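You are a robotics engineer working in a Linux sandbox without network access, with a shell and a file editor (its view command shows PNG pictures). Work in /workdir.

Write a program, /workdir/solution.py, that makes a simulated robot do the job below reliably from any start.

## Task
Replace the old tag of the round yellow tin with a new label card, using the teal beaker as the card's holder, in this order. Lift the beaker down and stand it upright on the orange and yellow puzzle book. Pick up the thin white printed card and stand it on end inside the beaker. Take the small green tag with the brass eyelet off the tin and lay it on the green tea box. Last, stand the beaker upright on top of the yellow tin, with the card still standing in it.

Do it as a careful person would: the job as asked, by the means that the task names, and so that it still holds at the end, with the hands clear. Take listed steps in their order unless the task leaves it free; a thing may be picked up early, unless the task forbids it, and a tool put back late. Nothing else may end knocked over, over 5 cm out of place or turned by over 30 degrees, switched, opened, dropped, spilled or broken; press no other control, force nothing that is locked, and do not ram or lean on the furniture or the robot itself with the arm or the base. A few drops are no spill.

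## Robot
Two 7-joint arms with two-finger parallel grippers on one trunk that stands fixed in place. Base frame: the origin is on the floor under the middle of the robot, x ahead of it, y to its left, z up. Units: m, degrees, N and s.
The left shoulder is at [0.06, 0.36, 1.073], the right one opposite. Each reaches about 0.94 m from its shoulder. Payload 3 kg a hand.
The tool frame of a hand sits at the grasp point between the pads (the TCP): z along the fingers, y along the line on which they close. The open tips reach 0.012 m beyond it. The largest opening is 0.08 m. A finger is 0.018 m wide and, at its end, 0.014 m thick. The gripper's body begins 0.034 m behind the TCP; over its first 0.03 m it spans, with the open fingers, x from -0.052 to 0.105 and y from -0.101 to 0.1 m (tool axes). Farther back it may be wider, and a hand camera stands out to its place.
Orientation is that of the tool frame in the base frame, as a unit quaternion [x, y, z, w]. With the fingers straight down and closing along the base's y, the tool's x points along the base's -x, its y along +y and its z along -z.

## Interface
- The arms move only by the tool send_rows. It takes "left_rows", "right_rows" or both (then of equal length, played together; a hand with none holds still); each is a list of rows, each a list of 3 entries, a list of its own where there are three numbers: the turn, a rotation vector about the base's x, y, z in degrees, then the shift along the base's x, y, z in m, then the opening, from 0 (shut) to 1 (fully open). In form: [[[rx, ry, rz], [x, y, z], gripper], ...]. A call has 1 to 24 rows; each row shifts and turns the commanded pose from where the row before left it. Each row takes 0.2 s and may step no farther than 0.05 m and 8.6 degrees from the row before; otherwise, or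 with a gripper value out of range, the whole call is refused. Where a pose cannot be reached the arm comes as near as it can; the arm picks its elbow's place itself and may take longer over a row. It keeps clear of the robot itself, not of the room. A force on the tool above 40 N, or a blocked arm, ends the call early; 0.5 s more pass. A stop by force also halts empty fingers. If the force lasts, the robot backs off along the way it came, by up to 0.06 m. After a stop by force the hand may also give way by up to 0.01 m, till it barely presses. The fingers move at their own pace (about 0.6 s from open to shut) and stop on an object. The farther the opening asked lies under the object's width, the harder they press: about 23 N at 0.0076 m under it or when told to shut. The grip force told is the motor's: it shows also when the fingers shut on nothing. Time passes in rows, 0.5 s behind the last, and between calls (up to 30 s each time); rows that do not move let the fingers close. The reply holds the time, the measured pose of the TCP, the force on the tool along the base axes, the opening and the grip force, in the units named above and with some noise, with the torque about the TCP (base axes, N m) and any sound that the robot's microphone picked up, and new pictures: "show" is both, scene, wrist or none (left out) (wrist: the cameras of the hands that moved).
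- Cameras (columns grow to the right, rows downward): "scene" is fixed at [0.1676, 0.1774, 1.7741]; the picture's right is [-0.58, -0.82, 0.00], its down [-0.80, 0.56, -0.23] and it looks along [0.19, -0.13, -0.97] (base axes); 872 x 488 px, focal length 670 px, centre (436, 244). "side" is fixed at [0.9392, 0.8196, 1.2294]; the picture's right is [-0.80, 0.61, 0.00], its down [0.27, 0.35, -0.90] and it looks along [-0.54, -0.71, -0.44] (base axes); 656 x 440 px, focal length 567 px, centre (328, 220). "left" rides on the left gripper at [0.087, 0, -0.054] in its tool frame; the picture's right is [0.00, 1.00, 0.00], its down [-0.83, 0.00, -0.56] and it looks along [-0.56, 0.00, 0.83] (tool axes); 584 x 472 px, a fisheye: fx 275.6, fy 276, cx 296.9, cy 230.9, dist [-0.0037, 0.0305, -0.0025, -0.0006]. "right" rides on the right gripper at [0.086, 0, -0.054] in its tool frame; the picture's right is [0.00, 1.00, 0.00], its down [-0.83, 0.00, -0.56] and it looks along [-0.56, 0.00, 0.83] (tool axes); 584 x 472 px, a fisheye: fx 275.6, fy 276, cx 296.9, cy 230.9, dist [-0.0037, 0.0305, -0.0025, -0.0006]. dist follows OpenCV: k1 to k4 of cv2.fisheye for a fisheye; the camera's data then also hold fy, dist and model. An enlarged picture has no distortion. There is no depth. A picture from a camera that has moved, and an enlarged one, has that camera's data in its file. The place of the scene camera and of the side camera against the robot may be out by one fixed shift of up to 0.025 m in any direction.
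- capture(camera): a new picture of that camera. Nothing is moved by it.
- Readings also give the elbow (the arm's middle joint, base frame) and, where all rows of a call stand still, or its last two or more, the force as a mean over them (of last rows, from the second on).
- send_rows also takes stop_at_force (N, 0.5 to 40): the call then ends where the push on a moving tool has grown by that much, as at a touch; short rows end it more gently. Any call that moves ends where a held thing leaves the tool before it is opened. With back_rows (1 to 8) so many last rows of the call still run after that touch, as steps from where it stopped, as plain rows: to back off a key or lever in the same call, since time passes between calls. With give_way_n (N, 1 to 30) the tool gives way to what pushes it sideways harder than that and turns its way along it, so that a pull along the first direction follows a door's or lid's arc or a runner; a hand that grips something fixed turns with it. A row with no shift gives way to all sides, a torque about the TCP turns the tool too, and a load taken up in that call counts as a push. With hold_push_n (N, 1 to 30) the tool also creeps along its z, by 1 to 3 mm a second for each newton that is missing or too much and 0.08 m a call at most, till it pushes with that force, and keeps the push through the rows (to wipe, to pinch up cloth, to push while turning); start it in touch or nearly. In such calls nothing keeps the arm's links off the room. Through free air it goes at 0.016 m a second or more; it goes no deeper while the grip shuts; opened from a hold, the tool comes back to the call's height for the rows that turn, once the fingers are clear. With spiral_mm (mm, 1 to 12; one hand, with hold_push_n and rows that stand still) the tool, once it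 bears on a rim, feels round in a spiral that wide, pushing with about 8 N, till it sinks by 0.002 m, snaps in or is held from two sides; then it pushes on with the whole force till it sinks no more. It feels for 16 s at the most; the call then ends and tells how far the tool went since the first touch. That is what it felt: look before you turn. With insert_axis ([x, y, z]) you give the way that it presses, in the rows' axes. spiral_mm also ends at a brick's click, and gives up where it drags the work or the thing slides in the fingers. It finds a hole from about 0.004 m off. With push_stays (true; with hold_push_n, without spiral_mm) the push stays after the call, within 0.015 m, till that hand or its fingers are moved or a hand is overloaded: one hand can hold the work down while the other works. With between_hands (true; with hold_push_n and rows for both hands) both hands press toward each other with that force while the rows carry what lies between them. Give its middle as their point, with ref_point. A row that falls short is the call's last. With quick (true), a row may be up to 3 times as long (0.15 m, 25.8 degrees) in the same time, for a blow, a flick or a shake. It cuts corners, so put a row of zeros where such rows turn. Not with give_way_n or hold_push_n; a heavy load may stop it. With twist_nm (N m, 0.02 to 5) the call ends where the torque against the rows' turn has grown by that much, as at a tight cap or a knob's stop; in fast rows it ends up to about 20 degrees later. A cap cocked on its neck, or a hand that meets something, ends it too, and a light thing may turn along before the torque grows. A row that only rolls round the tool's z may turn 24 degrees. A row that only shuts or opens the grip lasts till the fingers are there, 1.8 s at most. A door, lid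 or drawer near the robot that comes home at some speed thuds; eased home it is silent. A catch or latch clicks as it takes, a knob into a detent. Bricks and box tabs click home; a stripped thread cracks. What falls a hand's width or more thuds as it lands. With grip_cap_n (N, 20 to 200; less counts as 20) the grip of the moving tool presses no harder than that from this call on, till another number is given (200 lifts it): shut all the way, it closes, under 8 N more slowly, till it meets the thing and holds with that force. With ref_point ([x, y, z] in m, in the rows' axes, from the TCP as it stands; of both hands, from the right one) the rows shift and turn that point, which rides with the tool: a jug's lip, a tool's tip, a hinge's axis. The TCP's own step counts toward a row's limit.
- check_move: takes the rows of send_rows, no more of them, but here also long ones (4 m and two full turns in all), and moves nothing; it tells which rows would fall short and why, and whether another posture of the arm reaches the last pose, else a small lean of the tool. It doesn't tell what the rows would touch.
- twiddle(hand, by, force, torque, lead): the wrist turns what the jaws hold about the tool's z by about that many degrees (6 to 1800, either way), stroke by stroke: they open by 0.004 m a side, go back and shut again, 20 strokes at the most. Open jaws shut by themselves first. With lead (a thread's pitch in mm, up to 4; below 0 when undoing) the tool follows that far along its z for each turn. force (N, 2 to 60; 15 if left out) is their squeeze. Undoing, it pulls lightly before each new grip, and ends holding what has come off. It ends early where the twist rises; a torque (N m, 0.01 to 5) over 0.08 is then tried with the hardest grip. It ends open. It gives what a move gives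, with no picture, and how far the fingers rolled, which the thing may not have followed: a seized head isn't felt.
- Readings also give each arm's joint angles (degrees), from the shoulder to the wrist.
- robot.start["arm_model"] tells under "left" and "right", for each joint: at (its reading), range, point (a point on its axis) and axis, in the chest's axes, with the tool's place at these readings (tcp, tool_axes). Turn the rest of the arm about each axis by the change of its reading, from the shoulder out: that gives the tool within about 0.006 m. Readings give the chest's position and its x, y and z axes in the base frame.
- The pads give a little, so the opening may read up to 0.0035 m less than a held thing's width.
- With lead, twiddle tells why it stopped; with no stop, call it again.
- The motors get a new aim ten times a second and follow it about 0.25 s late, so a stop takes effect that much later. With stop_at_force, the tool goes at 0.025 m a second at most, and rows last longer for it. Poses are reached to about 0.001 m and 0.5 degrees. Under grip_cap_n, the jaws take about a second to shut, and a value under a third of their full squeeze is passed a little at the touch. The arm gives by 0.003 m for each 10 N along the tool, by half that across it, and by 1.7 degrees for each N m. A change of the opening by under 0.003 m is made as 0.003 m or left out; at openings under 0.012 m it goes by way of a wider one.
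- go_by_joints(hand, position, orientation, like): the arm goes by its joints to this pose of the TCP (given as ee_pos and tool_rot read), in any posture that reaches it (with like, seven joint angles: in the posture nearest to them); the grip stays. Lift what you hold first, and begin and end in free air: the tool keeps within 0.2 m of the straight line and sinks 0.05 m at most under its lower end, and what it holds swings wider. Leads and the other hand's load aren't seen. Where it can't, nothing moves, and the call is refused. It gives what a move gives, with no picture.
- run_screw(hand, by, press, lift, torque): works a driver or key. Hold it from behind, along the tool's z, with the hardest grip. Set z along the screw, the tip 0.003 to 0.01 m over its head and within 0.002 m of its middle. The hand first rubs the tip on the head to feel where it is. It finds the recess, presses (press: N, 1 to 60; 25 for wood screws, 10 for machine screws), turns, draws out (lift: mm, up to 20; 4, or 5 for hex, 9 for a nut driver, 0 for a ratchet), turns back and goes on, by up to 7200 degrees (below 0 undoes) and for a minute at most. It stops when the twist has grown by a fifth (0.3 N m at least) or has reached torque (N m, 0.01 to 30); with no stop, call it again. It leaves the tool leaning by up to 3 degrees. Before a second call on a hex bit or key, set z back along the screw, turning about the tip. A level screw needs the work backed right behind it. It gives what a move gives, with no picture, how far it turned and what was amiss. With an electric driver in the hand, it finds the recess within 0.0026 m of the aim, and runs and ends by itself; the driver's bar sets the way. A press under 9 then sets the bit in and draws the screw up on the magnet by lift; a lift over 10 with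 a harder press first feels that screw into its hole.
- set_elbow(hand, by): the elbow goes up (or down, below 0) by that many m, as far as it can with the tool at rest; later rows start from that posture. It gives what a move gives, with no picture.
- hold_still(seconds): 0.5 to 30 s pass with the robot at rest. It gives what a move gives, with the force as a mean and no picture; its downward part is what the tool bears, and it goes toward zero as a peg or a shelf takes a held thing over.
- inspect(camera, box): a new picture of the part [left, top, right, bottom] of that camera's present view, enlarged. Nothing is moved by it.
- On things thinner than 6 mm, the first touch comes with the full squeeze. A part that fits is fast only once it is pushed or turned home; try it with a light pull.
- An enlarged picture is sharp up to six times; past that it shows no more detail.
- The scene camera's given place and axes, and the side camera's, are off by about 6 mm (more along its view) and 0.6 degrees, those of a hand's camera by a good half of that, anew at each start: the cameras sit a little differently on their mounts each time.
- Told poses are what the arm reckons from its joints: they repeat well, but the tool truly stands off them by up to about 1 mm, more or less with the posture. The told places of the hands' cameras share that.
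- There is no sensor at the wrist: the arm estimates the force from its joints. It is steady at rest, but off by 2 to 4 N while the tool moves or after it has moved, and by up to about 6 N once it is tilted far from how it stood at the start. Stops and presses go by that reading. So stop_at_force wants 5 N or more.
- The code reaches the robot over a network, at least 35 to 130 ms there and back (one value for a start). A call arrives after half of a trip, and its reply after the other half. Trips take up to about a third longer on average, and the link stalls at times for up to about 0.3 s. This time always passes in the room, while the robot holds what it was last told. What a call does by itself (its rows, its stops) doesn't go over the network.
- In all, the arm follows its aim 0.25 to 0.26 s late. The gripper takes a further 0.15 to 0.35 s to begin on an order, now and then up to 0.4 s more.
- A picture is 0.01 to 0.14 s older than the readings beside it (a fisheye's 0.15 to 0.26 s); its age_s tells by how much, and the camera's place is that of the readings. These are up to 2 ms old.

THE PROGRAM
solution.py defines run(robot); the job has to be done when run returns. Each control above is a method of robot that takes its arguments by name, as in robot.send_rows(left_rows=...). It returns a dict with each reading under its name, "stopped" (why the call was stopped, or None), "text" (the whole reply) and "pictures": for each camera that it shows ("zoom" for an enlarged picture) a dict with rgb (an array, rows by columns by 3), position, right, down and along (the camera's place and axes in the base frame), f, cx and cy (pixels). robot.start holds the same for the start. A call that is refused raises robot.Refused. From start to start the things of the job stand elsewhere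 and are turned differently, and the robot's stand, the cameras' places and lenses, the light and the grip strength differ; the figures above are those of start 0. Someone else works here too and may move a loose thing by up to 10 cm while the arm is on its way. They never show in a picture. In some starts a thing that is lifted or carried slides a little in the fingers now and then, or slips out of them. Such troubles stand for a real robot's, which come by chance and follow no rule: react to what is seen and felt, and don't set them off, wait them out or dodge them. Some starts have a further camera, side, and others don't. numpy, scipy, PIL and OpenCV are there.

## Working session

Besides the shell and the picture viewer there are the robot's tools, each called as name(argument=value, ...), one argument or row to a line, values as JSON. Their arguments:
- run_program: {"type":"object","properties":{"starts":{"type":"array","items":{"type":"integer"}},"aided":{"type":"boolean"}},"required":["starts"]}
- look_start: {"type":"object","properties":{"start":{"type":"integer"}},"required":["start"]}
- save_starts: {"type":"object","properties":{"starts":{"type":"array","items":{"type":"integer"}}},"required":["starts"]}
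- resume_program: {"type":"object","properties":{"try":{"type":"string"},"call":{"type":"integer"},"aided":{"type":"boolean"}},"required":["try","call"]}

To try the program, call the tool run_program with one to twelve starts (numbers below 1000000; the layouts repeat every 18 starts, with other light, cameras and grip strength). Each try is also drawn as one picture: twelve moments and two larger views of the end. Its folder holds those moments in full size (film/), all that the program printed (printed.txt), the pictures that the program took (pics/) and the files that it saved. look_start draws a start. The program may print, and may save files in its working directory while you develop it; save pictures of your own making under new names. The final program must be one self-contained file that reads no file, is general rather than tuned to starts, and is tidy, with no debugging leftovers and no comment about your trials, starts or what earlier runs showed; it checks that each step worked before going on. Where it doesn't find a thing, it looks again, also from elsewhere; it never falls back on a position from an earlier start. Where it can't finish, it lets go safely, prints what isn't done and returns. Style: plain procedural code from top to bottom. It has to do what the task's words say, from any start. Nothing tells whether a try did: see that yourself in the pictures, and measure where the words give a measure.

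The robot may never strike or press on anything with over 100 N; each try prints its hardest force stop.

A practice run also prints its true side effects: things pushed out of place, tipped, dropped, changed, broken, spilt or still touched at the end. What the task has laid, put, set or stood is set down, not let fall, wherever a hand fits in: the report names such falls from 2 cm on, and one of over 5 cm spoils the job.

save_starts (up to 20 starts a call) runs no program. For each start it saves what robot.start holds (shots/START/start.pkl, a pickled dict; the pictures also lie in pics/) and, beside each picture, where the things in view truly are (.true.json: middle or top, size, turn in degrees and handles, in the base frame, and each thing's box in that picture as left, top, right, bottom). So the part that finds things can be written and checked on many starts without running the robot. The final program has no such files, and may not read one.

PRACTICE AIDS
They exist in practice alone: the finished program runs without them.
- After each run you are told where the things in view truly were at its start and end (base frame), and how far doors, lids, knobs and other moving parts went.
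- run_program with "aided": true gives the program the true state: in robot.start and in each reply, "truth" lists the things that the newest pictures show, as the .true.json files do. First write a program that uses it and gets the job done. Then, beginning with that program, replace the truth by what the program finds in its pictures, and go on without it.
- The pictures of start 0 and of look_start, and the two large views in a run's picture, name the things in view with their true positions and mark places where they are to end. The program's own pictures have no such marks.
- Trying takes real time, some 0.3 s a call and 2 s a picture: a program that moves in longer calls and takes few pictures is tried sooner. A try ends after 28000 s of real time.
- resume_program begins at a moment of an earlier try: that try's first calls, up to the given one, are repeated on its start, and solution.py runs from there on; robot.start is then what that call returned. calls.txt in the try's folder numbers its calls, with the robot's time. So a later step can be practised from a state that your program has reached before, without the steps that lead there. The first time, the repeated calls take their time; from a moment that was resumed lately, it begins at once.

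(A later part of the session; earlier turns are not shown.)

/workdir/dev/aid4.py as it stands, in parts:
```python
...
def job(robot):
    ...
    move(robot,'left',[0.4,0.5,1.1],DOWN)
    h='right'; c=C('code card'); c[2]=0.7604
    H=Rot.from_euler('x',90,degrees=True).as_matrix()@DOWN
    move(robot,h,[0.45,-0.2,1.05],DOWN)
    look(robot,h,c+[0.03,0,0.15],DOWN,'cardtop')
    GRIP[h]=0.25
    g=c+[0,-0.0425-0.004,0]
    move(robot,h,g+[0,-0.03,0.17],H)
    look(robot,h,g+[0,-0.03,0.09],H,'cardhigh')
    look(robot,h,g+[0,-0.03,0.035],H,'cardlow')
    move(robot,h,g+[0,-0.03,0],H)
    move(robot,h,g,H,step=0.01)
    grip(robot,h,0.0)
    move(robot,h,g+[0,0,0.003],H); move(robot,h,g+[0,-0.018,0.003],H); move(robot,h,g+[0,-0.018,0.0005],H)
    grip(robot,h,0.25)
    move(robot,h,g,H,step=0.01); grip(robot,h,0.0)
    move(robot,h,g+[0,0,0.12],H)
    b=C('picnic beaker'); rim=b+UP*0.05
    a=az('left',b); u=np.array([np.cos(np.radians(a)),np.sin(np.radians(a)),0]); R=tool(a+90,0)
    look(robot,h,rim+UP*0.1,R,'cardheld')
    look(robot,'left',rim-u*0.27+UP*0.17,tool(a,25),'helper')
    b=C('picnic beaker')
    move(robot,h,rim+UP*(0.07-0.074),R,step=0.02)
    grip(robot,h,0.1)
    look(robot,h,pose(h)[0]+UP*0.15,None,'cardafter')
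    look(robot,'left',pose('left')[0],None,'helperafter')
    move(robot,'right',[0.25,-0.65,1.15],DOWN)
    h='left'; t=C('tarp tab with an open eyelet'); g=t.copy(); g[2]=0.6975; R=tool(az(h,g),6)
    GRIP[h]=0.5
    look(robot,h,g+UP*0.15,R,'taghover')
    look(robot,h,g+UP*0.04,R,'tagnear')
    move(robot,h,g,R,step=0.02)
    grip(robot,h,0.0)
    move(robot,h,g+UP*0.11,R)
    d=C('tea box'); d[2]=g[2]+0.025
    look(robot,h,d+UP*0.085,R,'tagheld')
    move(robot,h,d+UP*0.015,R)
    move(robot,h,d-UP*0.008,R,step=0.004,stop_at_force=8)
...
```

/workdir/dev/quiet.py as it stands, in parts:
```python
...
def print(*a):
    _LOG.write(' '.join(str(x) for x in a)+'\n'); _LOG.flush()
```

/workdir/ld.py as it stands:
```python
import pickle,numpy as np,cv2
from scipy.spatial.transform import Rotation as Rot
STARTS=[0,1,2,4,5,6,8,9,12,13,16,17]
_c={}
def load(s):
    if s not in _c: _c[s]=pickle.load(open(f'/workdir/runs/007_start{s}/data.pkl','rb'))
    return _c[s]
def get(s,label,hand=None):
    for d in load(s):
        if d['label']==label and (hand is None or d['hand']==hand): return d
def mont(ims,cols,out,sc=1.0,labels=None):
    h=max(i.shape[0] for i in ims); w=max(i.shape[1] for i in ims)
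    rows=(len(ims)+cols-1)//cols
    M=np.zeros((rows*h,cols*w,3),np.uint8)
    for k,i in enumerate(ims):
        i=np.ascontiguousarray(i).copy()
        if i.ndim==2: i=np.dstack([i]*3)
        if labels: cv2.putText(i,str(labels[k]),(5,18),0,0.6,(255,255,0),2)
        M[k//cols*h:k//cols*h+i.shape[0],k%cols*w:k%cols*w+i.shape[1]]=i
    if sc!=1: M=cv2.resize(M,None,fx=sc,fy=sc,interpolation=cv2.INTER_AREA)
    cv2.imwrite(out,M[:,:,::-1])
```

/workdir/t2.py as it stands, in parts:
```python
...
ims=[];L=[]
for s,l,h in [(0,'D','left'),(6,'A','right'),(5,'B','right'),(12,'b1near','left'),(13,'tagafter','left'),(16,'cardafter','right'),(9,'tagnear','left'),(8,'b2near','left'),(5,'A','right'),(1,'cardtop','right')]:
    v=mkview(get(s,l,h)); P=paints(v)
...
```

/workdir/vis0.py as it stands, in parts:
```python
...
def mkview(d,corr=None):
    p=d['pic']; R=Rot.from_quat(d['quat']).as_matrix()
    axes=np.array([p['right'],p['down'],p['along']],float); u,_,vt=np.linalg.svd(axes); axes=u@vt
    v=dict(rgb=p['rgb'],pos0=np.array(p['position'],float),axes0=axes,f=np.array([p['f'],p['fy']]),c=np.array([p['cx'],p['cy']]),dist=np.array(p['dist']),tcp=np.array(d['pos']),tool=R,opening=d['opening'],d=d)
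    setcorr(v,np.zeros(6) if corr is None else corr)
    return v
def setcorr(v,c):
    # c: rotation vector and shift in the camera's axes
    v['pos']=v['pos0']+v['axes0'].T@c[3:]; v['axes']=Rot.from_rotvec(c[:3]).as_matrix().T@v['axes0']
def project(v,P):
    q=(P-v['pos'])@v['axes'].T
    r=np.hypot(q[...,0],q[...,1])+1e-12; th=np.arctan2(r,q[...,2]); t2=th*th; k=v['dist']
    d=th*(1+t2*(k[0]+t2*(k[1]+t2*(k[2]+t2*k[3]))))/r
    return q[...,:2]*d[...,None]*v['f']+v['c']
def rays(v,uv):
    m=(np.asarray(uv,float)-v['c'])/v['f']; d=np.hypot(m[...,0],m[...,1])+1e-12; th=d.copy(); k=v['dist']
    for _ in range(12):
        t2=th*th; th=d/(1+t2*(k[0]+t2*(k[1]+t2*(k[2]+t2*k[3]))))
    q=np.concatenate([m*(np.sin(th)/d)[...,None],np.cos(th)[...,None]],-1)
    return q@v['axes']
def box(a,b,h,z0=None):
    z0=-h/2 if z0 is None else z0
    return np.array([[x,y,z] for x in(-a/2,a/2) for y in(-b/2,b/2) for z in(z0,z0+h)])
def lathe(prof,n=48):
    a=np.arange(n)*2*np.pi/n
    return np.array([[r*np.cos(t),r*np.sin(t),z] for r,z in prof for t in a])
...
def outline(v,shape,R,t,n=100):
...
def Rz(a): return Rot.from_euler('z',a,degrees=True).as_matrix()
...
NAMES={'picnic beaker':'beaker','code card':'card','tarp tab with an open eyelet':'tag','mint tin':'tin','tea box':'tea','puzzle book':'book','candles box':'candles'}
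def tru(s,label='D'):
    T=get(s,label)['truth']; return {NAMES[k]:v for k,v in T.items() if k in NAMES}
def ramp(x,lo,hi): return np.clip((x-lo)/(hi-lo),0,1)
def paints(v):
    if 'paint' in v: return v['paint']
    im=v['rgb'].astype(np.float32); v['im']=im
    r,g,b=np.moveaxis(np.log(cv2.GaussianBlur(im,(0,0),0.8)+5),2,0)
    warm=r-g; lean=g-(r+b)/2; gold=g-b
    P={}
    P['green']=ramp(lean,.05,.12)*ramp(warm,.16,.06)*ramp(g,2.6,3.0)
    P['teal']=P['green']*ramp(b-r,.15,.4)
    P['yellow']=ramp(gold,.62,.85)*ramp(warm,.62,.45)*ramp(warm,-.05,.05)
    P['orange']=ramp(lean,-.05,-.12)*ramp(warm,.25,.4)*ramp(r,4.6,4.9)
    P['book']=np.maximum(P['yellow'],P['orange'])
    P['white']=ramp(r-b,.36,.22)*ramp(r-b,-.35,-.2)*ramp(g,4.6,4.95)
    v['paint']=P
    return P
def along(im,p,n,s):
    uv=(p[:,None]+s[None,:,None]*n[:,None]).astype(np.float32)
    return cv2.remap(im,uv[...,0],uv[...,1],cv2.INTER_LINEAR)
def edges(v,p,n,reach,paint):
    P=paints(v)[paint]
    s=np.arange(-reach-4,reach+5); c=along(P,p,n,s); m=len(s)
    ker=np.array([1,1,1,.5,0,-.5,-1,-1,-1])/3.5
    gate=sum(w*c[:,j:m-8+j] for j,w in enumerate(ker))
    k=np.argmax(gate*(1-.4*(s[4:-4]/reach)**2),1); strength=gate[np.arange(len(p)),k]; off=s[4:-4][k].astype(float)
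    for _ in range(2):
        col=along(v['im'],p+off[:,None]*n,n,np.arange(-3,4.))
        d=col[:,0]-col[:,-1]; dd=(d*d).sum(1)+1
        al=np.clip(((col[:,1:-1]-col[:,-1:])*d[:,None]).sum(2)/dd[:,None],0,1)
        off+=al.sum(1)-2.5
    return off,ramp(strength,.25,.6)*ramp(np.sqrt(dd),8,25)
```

View /workdir/v/a.png

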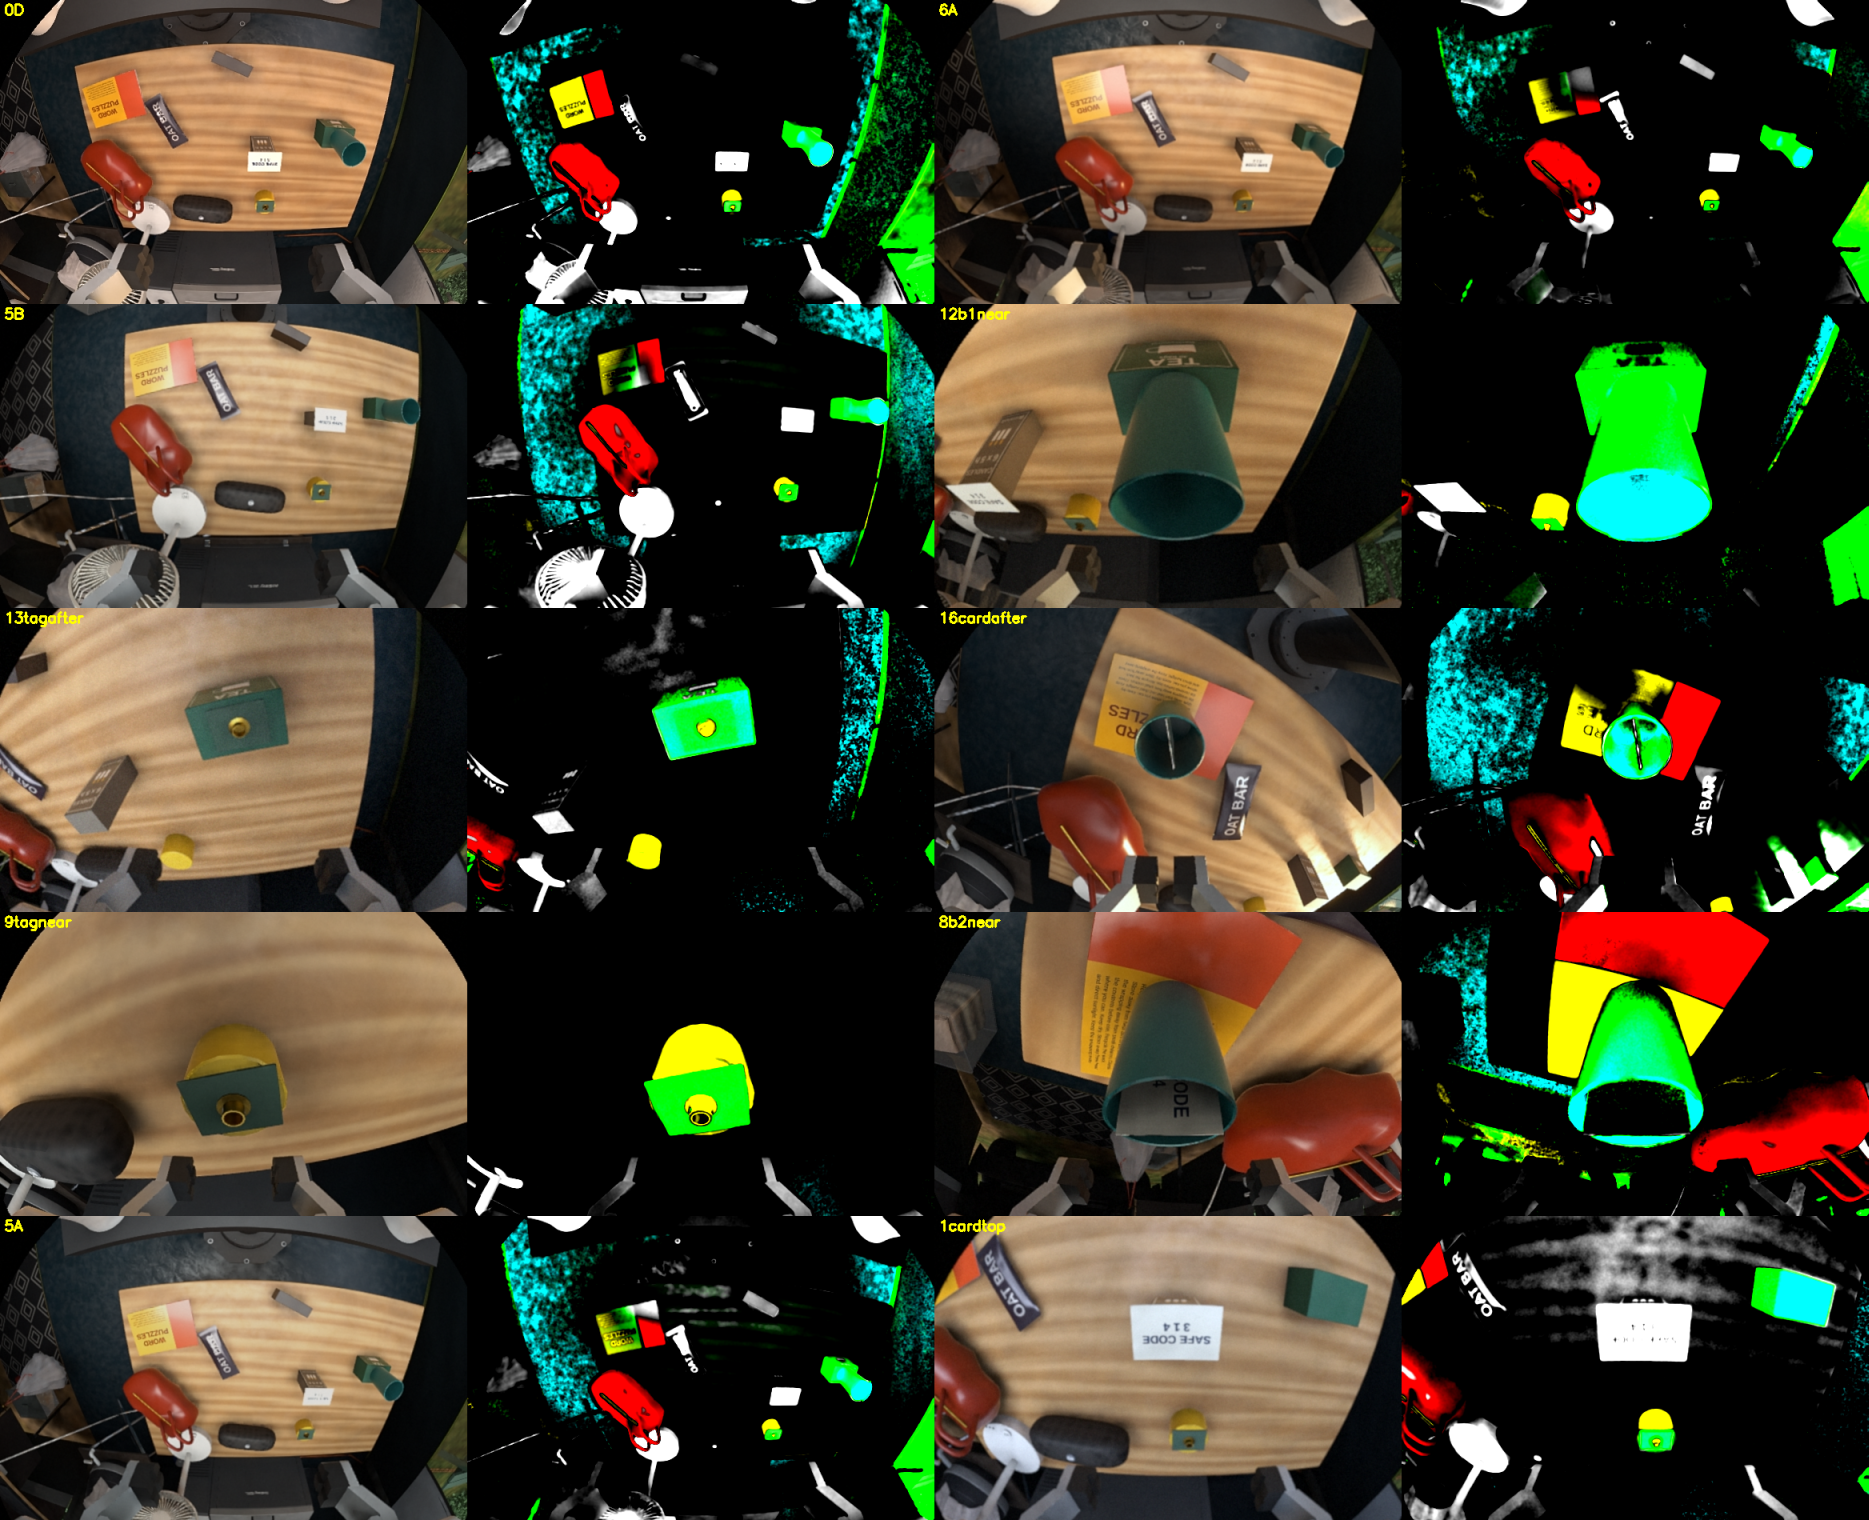

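```bash
cd /workdir; cat > t3.py <<'E'
from vis0 import *
import pickle
SH={'card':(box(.085,.055,.0006),'white'),'tea':(box(.1,.065,.075),'green'),'tag':(box(.06,.05,.004,-.007),'green'),
    'tin':(lathe([(.035,-.025),(.035,.022),(.032,.025)]),'yellow'),'book':(box(.2,.14,.008),'book'),'beaker':(lathe([(.0275,-.05),(.035,.05)]),'green')}
def truepose(s,d,n):
    T={NAMES[k]:v for k,v in d['truth'].items() if k in NAMES}
    T0=tru(s)
    t=T.get(n,T0[n]); c=np.array(t['centre'],float)
    if n=='card': c[2]=.7604
    if n=='tea': c[2]=.6675
    return Rz(t['yaw']),c
USE={'left':{'start':'card tea tag tin book','A':'card tea tag tin book','B':'card tea tag tin','C':'card tea tag tin book','D':'card tea tag tin book','b1hover':'card tea tag','b1near':'tea tag','taghover':'tag tin','tagnear':'tag tin','tagheld':'tea','tagafter':'tea tin','b2held':'tin','b2near':'book','b2hover':'book'},
     'right':{'start':'card tag tin book','A':'card tea tag tin book','B':'card tea tag tin book','C':'book tag','D':'book tag','cardtop':'card tea tag tin','cardhigh':'card tea','cardlow':'card tea','cardheld':'book','cardafter':'book'}}
def calib(s,h,show=False):
    V={l:mkview(get(s,l,h)) for l in USE[h]}; c=np.zeros(6)
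    for reach in(12,8,5,3,3,3):
        J=[];r=[];W=[];I=[]
        for l,v in V.items():
            for n in USE[h][l].split():
                R,t=truepose(s,v['d'],n); setcorr(v,c); X,p,nr=outline(v,SH[n][0],R,t,60); off,w=edges(v,p,nr,reach,SH[n][1])
                j=[]
                for k in range(6):
                    e=np.zeros(6); e[k]=1e-5; setcorr(v,c+e); j.append(((project(v,X@R.T+t)-p)*nr).sum(1)/1e-5)
                setcorr(v,c)
                dist=np.linalg.norm(t-v['pos']); 
                J.append(np.array(j).T); r.append(off); W.append(w/(1+(0.0006*276/dist/.5)**2)); I+=[(l,n)]*len(w)
        J=np.vstack(J); r=np.concatenate(r); W=np.concatenate(W); x=np.zeros(6)
        for _ in range(5):
            w=W/(1+((r-J@x)/(reach/4))**2)**2
            x=np.linalg.solve(J.T@(J*w[:,None]),J.T@(w*r))
        c=c+x
    res=r-J@x
    if show:
        for key in dict.fromkeys(I):
            m=np.array([i==key for i in I])&(w>0.1*W)&(W>0)
            print('   ',key,m.sum(),round(float(np.mean(res[m])),2) if m.any() else None,round(float(np.std(res[m])),2) if m.any() else None)
    return c,np.sqrt((w*res**2).sum()/w.sum())
if __name__=='__main__':
    out={}
    for s in STARTS:
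        for h in('left','right'):
            c,e=calib(s,h,s==4); out[s,h]=c; print(s,h,np.round(np.degrees(c[:3]),2),np.round(c[3:]*1000,1),round(e,2))
        import ld; ld._c.clear()
    pickle.dump(out,open('corr.pkl','wb'))
E
python t3.py
```

```text
0 left [-0.27  0.21  0.18] [4.  0.1 0.9] 0.36
0 right [ 0.08 -0.06  0.2 ] [ 0.7 -2.2 -4.9] 0.38
1 left [-0.17 -0.45 -0.49] [1.2 0.4 4.3] 0.39
1 right [ 0.15 -0.2  -0.47] [-1.9 -2.6 -1.7] 0.4
2 left [-0.05  0.05 -0.27] [ 1.  -2.9 -1.5] 0.38
2 right [-0.12  0.24 -0.32] [ 2.4 -1.4  0.6] 0.42
    ('start', 'card') 60 0.29 0.18
    ('start', 'tea') 24 -0.18 0.27
    ('start', 'tag') 58 -0.52 0.31
    ('start', 'tin') 26 -0.67 0.38
    ('start', 'book') 12 -0.18 0.32
    ('A', 'card') 59 0.19 0.53
    ('A', 'tea') 34 -0.06 0.62
    ('A', 'tag') 40 -0.24 0.44
    ('A', 'tin') 32 -0.31 0.29
    ('A', 'book') 43 -0.18 0.41
    ('B', 'card') 60 0.22 0.16
    ('B', 'tea') 25 -0.14 0.3
    ('B', 'tag') 57 -0.49 0.29
    ('B', 'tin') 26 -0.35 0.71
    ('C', 'card') 60 0.19 0.24
    ('C', 'tea') 27 -0.21 0.26
    ('C', 'tag') 60 -0.47 0.34
    ('C', 'tin') 23 -0.22 0.51
    ('C', 'book') 35 -0.21 0.33
    ('D', 'card') 60 0.15 0.16
    ('D', 'tea') 39 -0.2 0.42
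    ('D', 'tag') 51 -0.32 0.37
    ('D', 'tin') 29 -0.41 0.24
    ('D', 'book') 45 -0.09 0.26
    ('b1hover', 'card') 60 0.18 0.48
    ('b1hover', 'tea') 21 -0.4 0.26
    ('b1hover', 'tag') 51 -0.64 0.26
    ('b1near', 'tea') 19 -0.39 0.39
    ('b1near', 'tag') 50 -0.67 0.28
    ('taghover', 'tag') 38 0.06 0.51
    ('taghover', 'tin') 39 -0.05 0.44
    ('tagnear', 'tag') 36 -0.05 0.52
    ('tagnear', 'tin') 29 -0.17 0.58
    ('tagheld', 'tea') 14 -0.15 0.27
    ('tagafter', 'tea') 26 -0.42 0.6
    ('tagafter', 'tin') 48 -0.13 0.7
    ('b2held', 'tin') 44 -0.15 0.52
    ('b2near', 'book') 28 -0.36 0.31
    ('b2hover', 'book') 26 -0.32 0.47
4 left [-0.3   0.28  0.35] [ 3.3 -2.8 10.3] 0.39
    ('start', 'card') 60 0.25 0.16
    ('start', 'tag') 43 -0.37 0.42
    ('start', 'tin') 32 -0.27 0.29
    ('start', 'book') 49 -0.38 0.33
    ('A', 'card') 59 0.21 0.19
    ('A', 'tea') 37 -0.42 0.4
    ('A', 'tag') 51 -0.49 0.3
    ('A', 'tin') 32 -0.18 0.39
    ('A', 'book') 50 -0.15 0.31
    ('B', 'card') 60 0.26 0.35
    ('B', 'tea') 34 -0.61 0.33
    ('B', 'tag') 57 -0.53 0.39
    ('B', 'tin') 26 -0.61 0.51
    ('B', 'book') 50 -0.52 0.33
    ('C', 'book') 23 -0.39 0.29
    ('C', 'tag') 50 -0.49 0.41
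    ('D', 'book') 32 -0.51 0.41
    ('D', 'tag') 25 0.12 0.35
    ('cardtop', 'card') 60 0.31 0.3
    ('cardtop', 'tea') 60 -0.29 0.48
    ('cardtop', 'tag') 50 -0.52 0.32
    ('cardtop', 'tin') 39 -0.26 0.52
    ('cardhigh', 'card') 43 -0.38 0.39
    ('cardhigh', 'tea') 60 -0.2 0.25
    ('cardlow', 'card') 48 0.13 0.34
    ('cardlow', 'tea') 60 -0.13 0.32
    ('cardheld', 'book') 44 -0.35 0.27
    ('cardafter', 'book') 43 -0.32 0.27
4 right [-0.18  0.08  0.27] [0.3 3.4 1.6] 0.38
5 left [-0.13  0.39 -0.02] [ 0.3 -0.1 -0.5] 0.37
5 right [ 0.22  0.09 -0.02] [-1.5  1.2 -2.7] 0.37
6 left [-0.13 -0.27 -0.35] [-0.4 -2.2 -0.4] 0.37
6 right [-0.38 -0.02  0.07] [-2.2 -0.2 -7.2] 0.37
8 left [-0.4   0.    0.03] [ 1.1 -1.2  0.4] 0.37
8 right [-0.62 -0.33  0.01] [-3.  -1.2 -4.4] 0.38
9 left [-0.13 -0.03  0.19] [ 3.  -0.6 -5.7] 0.37
9 right [0.12 0.15 0.29] [-1.3 -2.   1.7] 0.38
12 left [-0.23  0.3   0.24] [-2.9  1.9 -1. ] 0.4
12 right [-0.16  0.27 -0.22] [-0.4  1.2  1.6] 0.35
13 left [-0.3   0.04  0.19] [-1.   1.4 -2.1] 0.4
13 right [-0.08 -0.01  0.3 ] [-4.2  2.7  5.7] 0.38
16 left [-0.17 -0.15 -0.03] [ 1.7 -1.  -1.6] 0.39
16 right [-0.43 -0.15  0.21] [ 4.3  1.  -0. ] 0.41
17 left [-0.14  0.02 -0.05] [-3.  -0.6  2.6] 0.38
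17 right [-0.36  0.02  0.58] [ 5.2 -1.  -0.4] 0.36
```

```bash
cd /workdir; python - <<'E'
import re
s=open('vis0.py').read()
s=s.replace("v['im']=im\n","v['im']=im; v['lin']=(im/255)**2.2\n")
s=s.replace("""        col=along(v['im'],p+off[:,None]*n,n,np.arange(-3,4.))
        d=col[:,0]-col[:,-1]; dd=(d*d).sum(1)+1
""","""        col=along(v['lin'],p+off[:,None]*n,n,np.arange(-3,4.))
        d=col[:,0]-col[:,-1]; dd=(d*d).sum(1)+1e-8
""").replace("ramp(np.sqrt(dd),8,25)","ramp(np.linalg.norm(col[:,0]**.45-col[:,-1]**.45,axis=1),.03,.1)")
open('vis0.py','w').write(s)
E
python t3.py | grep -v "^  " | tail -8; python -c "
from t3 import *
calib(4,'right',True)"
cat > t4.py <<'E'
from vis0 import *
import pickle
C=pickle.load(open('corr.pkl','rb'))
ys=np.arange(-.075,.075,.00008); zs=np.arange(.018,-.04,-.00008)
Y,Z=np.meshgrid(ys,zs)
outs=[]
for X0 in(.009,):
  for h in('left','right'):
    acc=0
    for s in STARTS:
        for l in (['A','B','C','D','start','tagafter'] if h=='left' else['A','B','C','D','start','cardtop']):
            v=mkview(get(s,l,h),C[s,h]); 
            P=np.stack([np.full_like(Y,X0),Y,Z],-1)@v['tool'].T+v['tcp']
            uv=project(v,P).astype(np.float32); im=cv2.remap(v['rgb'],uv[...,0],uv[...,1],cv2.INTER_CUBIC).astype(np.float32); acc=acc+im
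    im=np.clip(acc/72*1.5,0,255).astype(np.uint8)
    for y in np.arange(-.07,.071,.01): j=int((y-ys[0])/.00008); im[::6,j]=(0,255,0); cv2.putText(im,f'{y*1000:.0f}',(j,15),0,.5,(0,255,0))
    for z in np.arange(-.03,.011,.01): j=int((zs[0]-z)/.00008); im[j,::6]=(0,255,0); cv2.putText(im,f'{z*1000:.0f}',(900,j),0,.5,(0,255,0))
    outs.append(im)
mont(outs,1,'v/a.png')
E
python t4.py
```

```text
12 left [-0.32  0.26  0.27] [-2.6  1.6 -1.2] 0.36
12 right [-0.19  0.31 -0.22] [-0.4  1.1  1.5] 0.35
13 left [-0.35  0.02  0.22] [-0.9  1.3 -1.8] 0.35
13 right [-0.12  0.03  0.31] [-4.5  2.5  5.9] 0.37
16 left [-0.24 -0.13 -0.01] [ 1.5 -1.4 -1.9] 0.37
16 right [-0.49 -0.17  0.23] [ 4.4  0.7 -0.2] 0.4
17 left [-0.17  0.04 -0.02] [-3.  -0.6  2.4] 0.36
17 right [-0.4   0.02  0.57] [ 5.2 -1.2 -0.7] 0.36
    ('start', 'card') 60 0.07 0.14
    ('start', 'tag') 53 -0.36 0.48
    ('start', 'tin') 27 0.11 0.52
    ('start', 'book') 46 -0.49 0.23
    ('A', 'card') 59 0.04 0.11
    ('A', 'tea') 39 -0.08 0.38
    ('A', 'tag') 56 -0.41 0.33
    ('A', 'tin') 27 0.07 0.52
    ('A', 'book') 49 -0.24 0.24
    ('B', 'card') 60 0.07 0.44
    ('B', 'tea') 36 -0.34 0.39
    ('B', 'tag') 55 -0.34 0.49
    ('B', 'tin') 22 -0.32 0.51
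    ('B', 'book') 52 -0.67 0.29
    ('C', 'book') 25 -0.58 0.25
    ('C', 'tag') 56 -0.45 0.36
    ('D', 'book') 32 -0.64 0.36
    ('D', 'tag') 31 -0.14 0.48
    ('cardtop', 'card') 60 0.16 0.16
    ('cardtop', 'tea') 60 -0.06 0.47
    ('cardtop', 'tag') 56 -0.35 0.35
    ('cardtop', 'tin') 33 0.03 0.52
    ('cardhigh', 'card') 53 -0.15 0.58
    ('cardhigh', 'tea') 60 -0.05 0.37
    ('cardlow', 'card') 59 -0.13 0.36
    ('cardlow', 'tea') 58 -0.03 0.42
    ('cardheld', 'book') 43 -0.46 0.26
    ('cardafter', 'book') 42 -0.42 0.24
```

View /workdir/v/a.png

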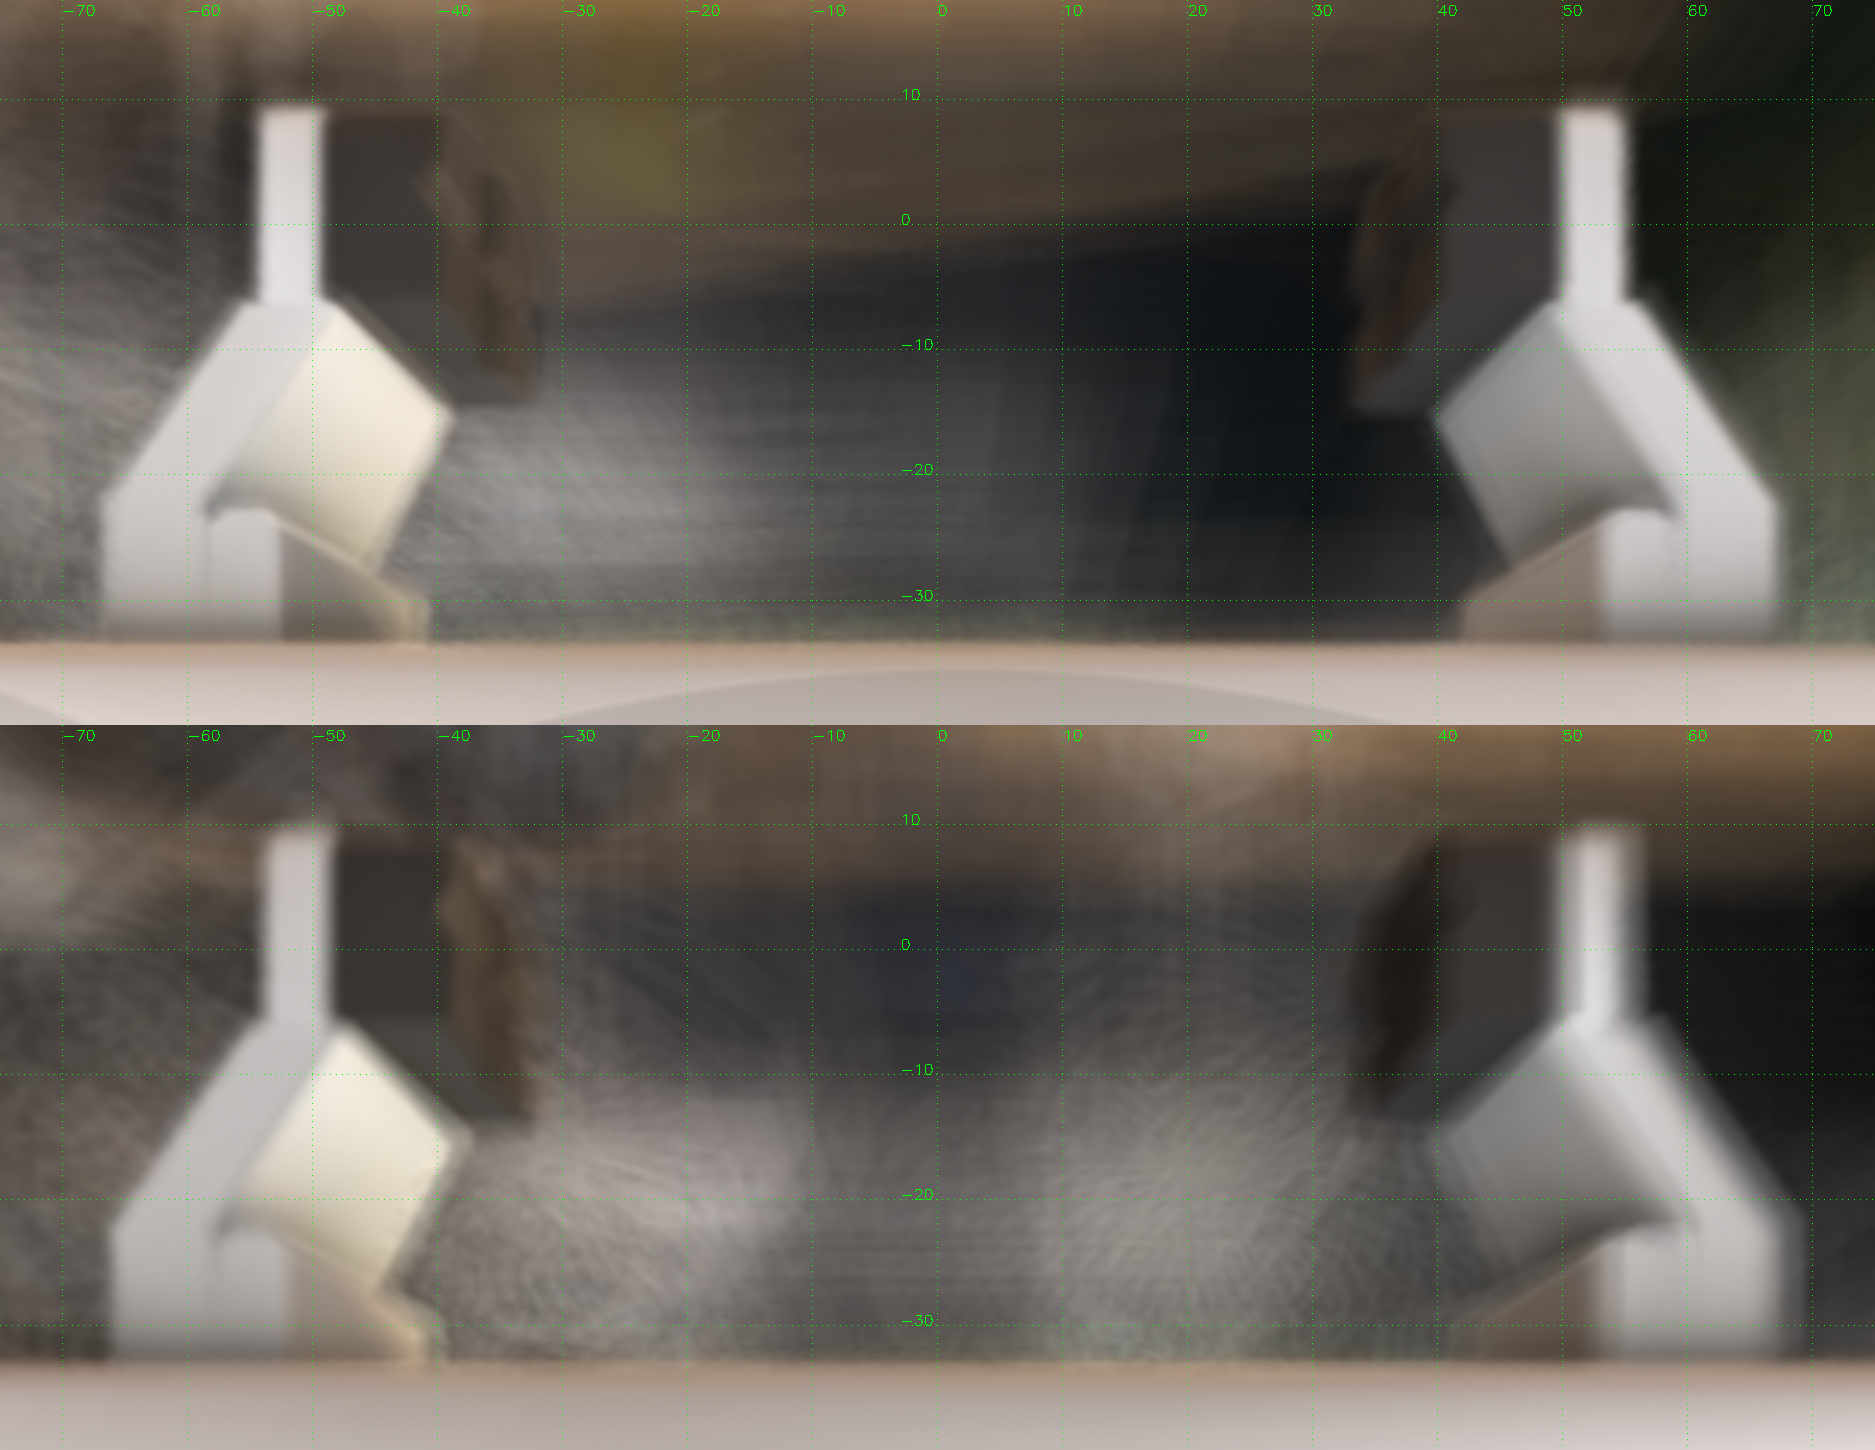

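```bash
cd /workdir; cat > t5.py <<'E'
from vis0 import *
import pickle,time
from scipy.ndimage import map_coordinates
C=pickle.load(open('corr.pkl','rb'))
# (x,y,z) ends in mm, signed?  light side is to the left of the way seen in the picture for the +y finger
FE=[((9,49.4,8),(9,49.4,-5),1),((7,48.5,-6.5),(-7,48.5,-6.5),1),((9,54.6,-5),(9,54.6,8),0),((9,66.3,-21.5),(9,57,-7.5),0),((9,67,-31),(9,67,-24),0),((9,54,9.3),(9,42,9.3),0),((9,5,-33.6),(9,38,-33.6),0)]
def fingers(views,FE=FE):
    v=views[0]; setcorr(v,np.zeros(6))
    grey=np.mean([np.log(w['rgb'].mean(2)+20) for w in views],0).astype(np.float32)
    a=np.array([e[0] for e in FE])/1000; b=np.array([e[1] for e in FE])/1000; f=np.linspace(0,1,8)[:,None,None]
    X=(a+f*(b-a)).reshape(-1,3); T=np.tile(b-a,(8,1)); sg=np.tile([e[2] for e in FE],16)
    X=np.vstack([X,X*[1,-1,1]]); T=np.vstack([T,-T*[1,-1,1]])
    X=X@v['tool'].T+v['tcp']; T=T@v['tool'].T
    d=project(v,X+T*.01)-project(v,X); d/=np.linalg.norm(d,axis=1)[:,None]; n=np.stack([d[:,1],-d[:,0]],1)
    best=np.zeros(3); g=np.mgrid[-8:9,-8:9,-8:9].reshape(3,-1).T
    for step,blur in((.0015,3),(.0004,1.5),(.0001,1)):
        im=cv2.GaussianBlur(grey,(0,0),blur); G=np.dstack([cv2.Sobel(im,-1,1,0),cv2.Sobel(im,-1,0,1)])/8*blur*2.5
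        sh=best+g*step
        uv=project(v,X-(sh@v['axes0'])[:,None]).astype(np.float32)
        e=np.tanh((cv2.remap(G,uv[...,0],uv[...,1],cv2.INTER_LINEAR)*n).sum(2)*1.5)
        sc=np.where(sg,2*e,abs(e)).mean(1); k=sc.argmax(); best=sh[k]
    return np.r_[0,0,0,best],sc[k],e[k].reshape(16,-1).mean(0)
if __name__=='__main__':
    out={};E=[]
    for s in STARTS:
        for h in('left','right'):
            V=[mkview(get(s,l,h)) for l in('A','B','D')]; t=time.time()
            c,sc,e=fingers(V); out[s,h]=c; v=V[0]
            # error of a point at the TCP and 0.1 beyond
            er=[]
            for z in(0,.1):
                P=v['tcp']+v['tool'][:,2]*z; setcorr(v,C[s,h]); q=(P-v['pos'])@v['axes'].T; setcorr(v,c); er.append((q@v['axes']+v['pos']-P)@v['tool']*1000)
            E.append(np.r_[er[0],er[1]])
            print(s,h,np.round(c[3:]*1000,1),round(sc,2),np.round(e,1),np.round(er[0],1),np.round(er[1],1),round(time.time()-t,1))
        import ld; ld._c.clear()
    E=np.array(E); print(E[::2].mean(0).round(2),E[::2].std(0).round(2)); print(E[1::2].mean(0).round(2),E[1::2].std(0).round(2))
    pickle.dump(out,open('fcorr.pkl','wb'))
E
python t5.py
```

```text
0 left [4.1 0.5 0.7] 0.94 [ 0.8  0.8  0.9  0.7  0.7  0.6 -0.5] [ 0.1 -0.2 -0. ] [ 0.6 -0.7 -0. ] 0.3
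0 right [ 0.2 -2.5 -5.1] 0.85 [ 0.8  0.7  0.8  0.7  0.7  0.4 -0.2] [ 0.1 -0.2  0.1] [-0.  -0.4  0.1] 0.2
1 left [0.4 0.  3. ] 0.7 [ 0.8  0.5  0.8  0.4  0.3  0.4 -0.4] [ 1.2 -0.5 -0.5] [ 1.6  0.6 -0.6] 0.2
1 right [-2.4 -1.7 -3.1] 0.73 [ 0.7  0.5  0.7  0.6  0.6  0.3 -0.4] [-0.3 -0.4 -1.7] [-0.4  0.2 -1.7] 0.2
2 left [ 1.3 -2.8 -1.4] 0.81 [ 0.8  0.7  0.9  0.5  0.3  0.5 -0.5] [-0.1  0.   0. ] [0.  0.2 0. ] 0.2
2 right [ 2.1 -0.2  0.7] 0.77 [ 0.7  0.6  0.7  0.6  0.6  0.4 -0.2] [-1.2 -1.2 -0.4] [-0.9 -1.3 -0.4] 0.2
4 left [ 2.6 -1.   9.6] 0.72 [0.8 0.6 0.8 0.3 0.4 0.5 0. ] [-0.8 -0.7 -1.2] [-0.3 -1.5 -1.2] 0.2
4 right [0.4 2.8 0.8] 0.81 [ 0.8  0.7  0.8  0.7  0.6  0.3 -0.2] [ 0.8 -0.1 -0.2] [ 1.2 -0.4 -0.2] 0.2
5 left [ 0.3 -0.3 -0.9] 0.95 [ 0.8  0.7  0.9  0.7  0.5  0.6 -0.8] [ 0.6 -0.6  0.1] [ 0.8 -1.2  0.1] 0.2
5 right [-0.8  0.5 -3.2] 0.84 [ 0.8  0.7  0.8  0.7  0.7  0.2 -0.5] [ 0.7  0.4 -0.8] [ 0.4  0.2 -0.8] 0.2
6 left [-1.3 -1.4 -2.5] 0.86 [ 0.8  0.7  0.8  0.6  0.3  0.7 -0.7] [ 0.3 -1.  -1.7] [ 0.6 -0.3 -1.8] 0.2
6 right [-3.6  0.4 -8.9] 0.87 [ 0.7  0.7  0.8  0.7  0.7  0.5 -0.6] [ 0.8 -1.3 -0.9] [ 1.5 -1.4 -0.9] 0.2
8 left [ 1.  -1.  -0.9] 0.88 [ 0.8  0.7  0.9  0.5  0.5  0.6 -0.6] [ 1.1 -0.1 -0.7] [ 1.8 -0.2 -0.7] 0.2
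8 right [-5.4  0.7 -5.6] 0.87 [ 0.8  0.6  0.8  0.8  0.7  0.4 -0.5] [-0.5 -1.9 -1.3] [ 0.7 -1.5 -1.3] 0.2
9 left [ 2.8 -0.4 -6.4] 0.9 [ 0.8  0.7  0.9  0.7  0.5  0.4 -0.6] [ 0.5  0.2 -0.4] [ 0.7 -0.1 -0.4] 0.2
9 right [-1.  -1.8  1.2] 0.88 [ 0.8  0.6  0.8  0.7  0.7  0.3 -0.4] [-0.   0.3 -1. ] [-0.2 -0.3 -1. ] 0.3
12 left [-2.7  1.8 -1.5] 0.83 [ 0.7  0.7  0.8  0.5  0.3  0.6 -0.7] [ 0.3 -0.4  0.1] [ 0.9 -1.   0.1] 0.2
12 right [0.  1.4 0.4] 0.85 [ 0.8  0.7  0.8  0.7  0.6  0.5 -0.4] [ 0.5 -0.2 -0.7] [ 0.9 -0.4 -0.7] 0.2
13 left [-0.6  2.2 -2.3] 0.86 [ 0.8  0.7  0.8  0.5  0.4  0.5 -0.8] [-0.1  0.4 -0.4] [ 0.5  0.2 -0.4] 0.2
13 right [-4.9  1.2  4. ] 0.8 [ 0.8  0.6  0.8  0.7  0.7  0.3 -0.3] [ 2.2 -0.2 -0.7] [ 2.4 -0.6 -0.7] 0.2
16 left [ 0.6 -1.1 -1.2] 0.9 [ 0.8  0.8  0.9  0.6  0.5  0.6 -0.6] [-0.4 -0.7  0.8] [ 0.1 -0.5  0.8] 0.2
16 right [ 2.7  1.6 -1.5] 0.85 [ 0.8  0.7  0.8  0.7  0.6  0.4 -0.4] [ 0.4 -1.3 -0.8] [ 1.2 -1.3 -0.8] 0.2
17 left [-3.2  0.4  2.8] 0.87 [ 0.8  0.7  0.9  0.5  0.2  0.7 -0.6] [-0.9 -0.3  0. ] [-0.6 -0.3  0. ] 0.2
17 right [ 2.7  0.5 -1.3] 0.81 [ 0.8  0.6  0.9  0.6  0.6  0.3 -0.3] [-0.7 -2.2 -0.9] [ 0.  -2.7 -0.9] 0.2
[ 0.16 -0.32 -0.32  0.58 -0.38 -0.32] [0.63 0.39 0.64 0.67 0.59 0.64]
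[ 0.23 -0.7  -0.77  0.57 -0.82 -0.77] [0.85 0.81 0.44 0.89 0.81 0.44]
```

```bash
cd /workdir; cat > t6.py <<'E'
from vis0 import *
from t3 import SH,truepose
import pickle,ld
C=pickle.load(open('corr.pkl','rb'))
rng=np.random.default_rng(0)
def sil(v,S,R,t):
    X,p,_=outline(v,S,R,t,200); m=np.zeros(v['rgb'].shape[:2],np.uint8); cv2.fillPoly(m,[np.round(p).astype(np.int32)],1); return m
er=lambda m,k:cv2.erode(m,np.ones((k,k),np.uint8)); di=lambda m,k:cv2.dilate(m,np.ones((k,k),np.uint8))
out=[]
for s in STARTS:
  T=tru(s); tc=np.array(T['tea']['centre'])+[.1,-.3,0]; tc[2]=.63
  for h in('left','right'):
    wb=None
    for l in (['D','A','B','C','b1hover','b1near','taghover','tagnear','b2hover','b2held'] if h=='left' else ['A','B','C','D','cardtop','cardhigh','cardafter']):
        v=mkview(get(s,l,h),C[s,h]); L=np.log(cv2.GaussianBlur(v['rgb'].astype(np.float32),(0,0),.8)+5)
        M={}
        yy,xx=np.mgrid[:472,:584]; ry=rays(v,np.dstack([xx,yy])[::2,::2]); k=(.63-v['pos'][2])/ry[...,2]; P=v['pos']+ry*k[...,None]-tc
        tab=cv2.resize(((k>0)&(abs(P[...,0])<.34)&(abs(P[...,1])<.5)).astype(np.uint8),(584,472)); 
        free=(yy<300)&(np.hypot(xx-297,yy-231)<300)
        for n in SH:
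            R,t=truepose(s,v['d'],n)
            if (t-v['pos'])@v['axes'][2]>0.03: M[n]=sil(v,SH[n][0],R,t)
            else: M[n]=tab*0
        R,t=truepose(s,v['d'],'book'); A=sil(v,box(.14,.14,0)+[.03,0,.004],R,t) if M['book'].any() else tab*0; B=sil(v,box(.06,.14,0)+[-.07,0,.004],R,t) if M['book'].any() else tab*0
        R,t=truepose(s,v['d'],'tag'); eye=sil(v,lathe([(.01,-.003),(.0065,.007)]),R,t) if M['tag'].any() else tab*0
        al=di(sum(M.values()).clip(0,1).astype(np.uint8),5); bk=di(M['beaker'],5)==0
        K={'beaker':er(M['beaker'],5)*(l not in('b2hover','cardafter')),'tea':er(M['tea'],5)*bk*(di(M['tag'],5)==0),'tag':er(M['tag'],5)*(di(eye,5)==0)*bk,'eye':er(eye,3)*bk,'tin':er(M['tin'],5)*(di(M['tag'],5)==0)*bk,'card':er(M['card'],5)*(l not in('cardafter','b2hover','b2held')),'bookA':er(A,5)*bk,'bookB':er(B,5)*bk,
           'table':er(tab,7)*(al==0),'floor':(di(tab,5)==0)*(di(tab,61)>0)*(al==0)}
        if wb is None:
            wb=np.median(L[(K['table']>0)&free],0); print(s,h,np.round([wb[0]-wb[1],wb[1]-wb[2],wb[1]],2))
        for n,m in K.items():
            px=L[(m>0)&free]
            if len(px)>3:
                px=px[rng.integers(len(px),size=400 if n in('table','floor') else 60)]; out.append((n,s,h,l,px,wb))
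  ld._c.clear()
pickle.dump(out,open('px.pkl','wb'))
E
python t6.py | tr '\n' ';'
cat > t7.py <<'E'
import pickle,numpy as np,cv2
from ld import mont
out=pickle.load(open('px.pkl','rb'))
ims=[];L=[]
for n in['table','floor','beaker','tea','tag','card','tin','eye','bookA','bookB']:
    px=np.vstack([o[4]-(o[5]-o[5][1]-np.array([.27,0,-.33])) for o in out if o[0]==n])
    a=px[:,0]-px[:,1]; b=px[:,1]-px[:,2]
    im=np.zeros((620,380,3),np.uint8)+30
    for x in np.arange(-1,1.1,.25): im[:,int((x+1.1)*170)]=90 if x else 160
    for y in np.arange(-.5,2.1,.25): im[int((2.1-y)*220)]=90 if y else 160
    u=np.clip((a+1.1)*170,0,379).astype(int); w=np.clip((2.1-b)*220,0,619).astype(int)
    col=cv2.applyColorMap((np.clip((px[:,1]-2.2)/3.4,0,1)*255).astype(np.uint8)[:,None],cv2.COLORMAP_JET)[:,0,::-1]
    im[w,u]=col; ims.append(im); L.append(n)
mont(ims,5,'v/a.png',1,L)
E
python t7.py
```

```text
0 left [0.33 0.39 4.98];0 right [0.34 0.42 4.83];1 left [0.21 0.27 5.1 ];1 right [0.17 0.22 4.95];2 left [0.24 0.3  4.89];2 right [0.23 0.29 5.07];4 left [0.3  0.34 4.85];4 right [0.32 0.39 4.78];5 left [0.24 0.31 5.17];5 right [0.22 0.32 5.07];6 left [0.27 0.34 5.02];6 right [0.29 0.38 5.01];8 left [0.25 0.37 5.1 ];8 right [0.28 0.4  5.04];9 left [0.21 0.32 4.86];9 right [0.23 0.31 4.99];12 left [0.26 0.4  4.94];12 right [0.28 0.4  5.05];13 left [0.2  0.26 5.08];13 right [0.22 0.25 5.1 ];16 left [0.29 0.38 5.01];16 right [0.26 0.37 4.82];17 left [0.29 0.42 5.1 ];17 right [0.27 0.38 5.09];
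```

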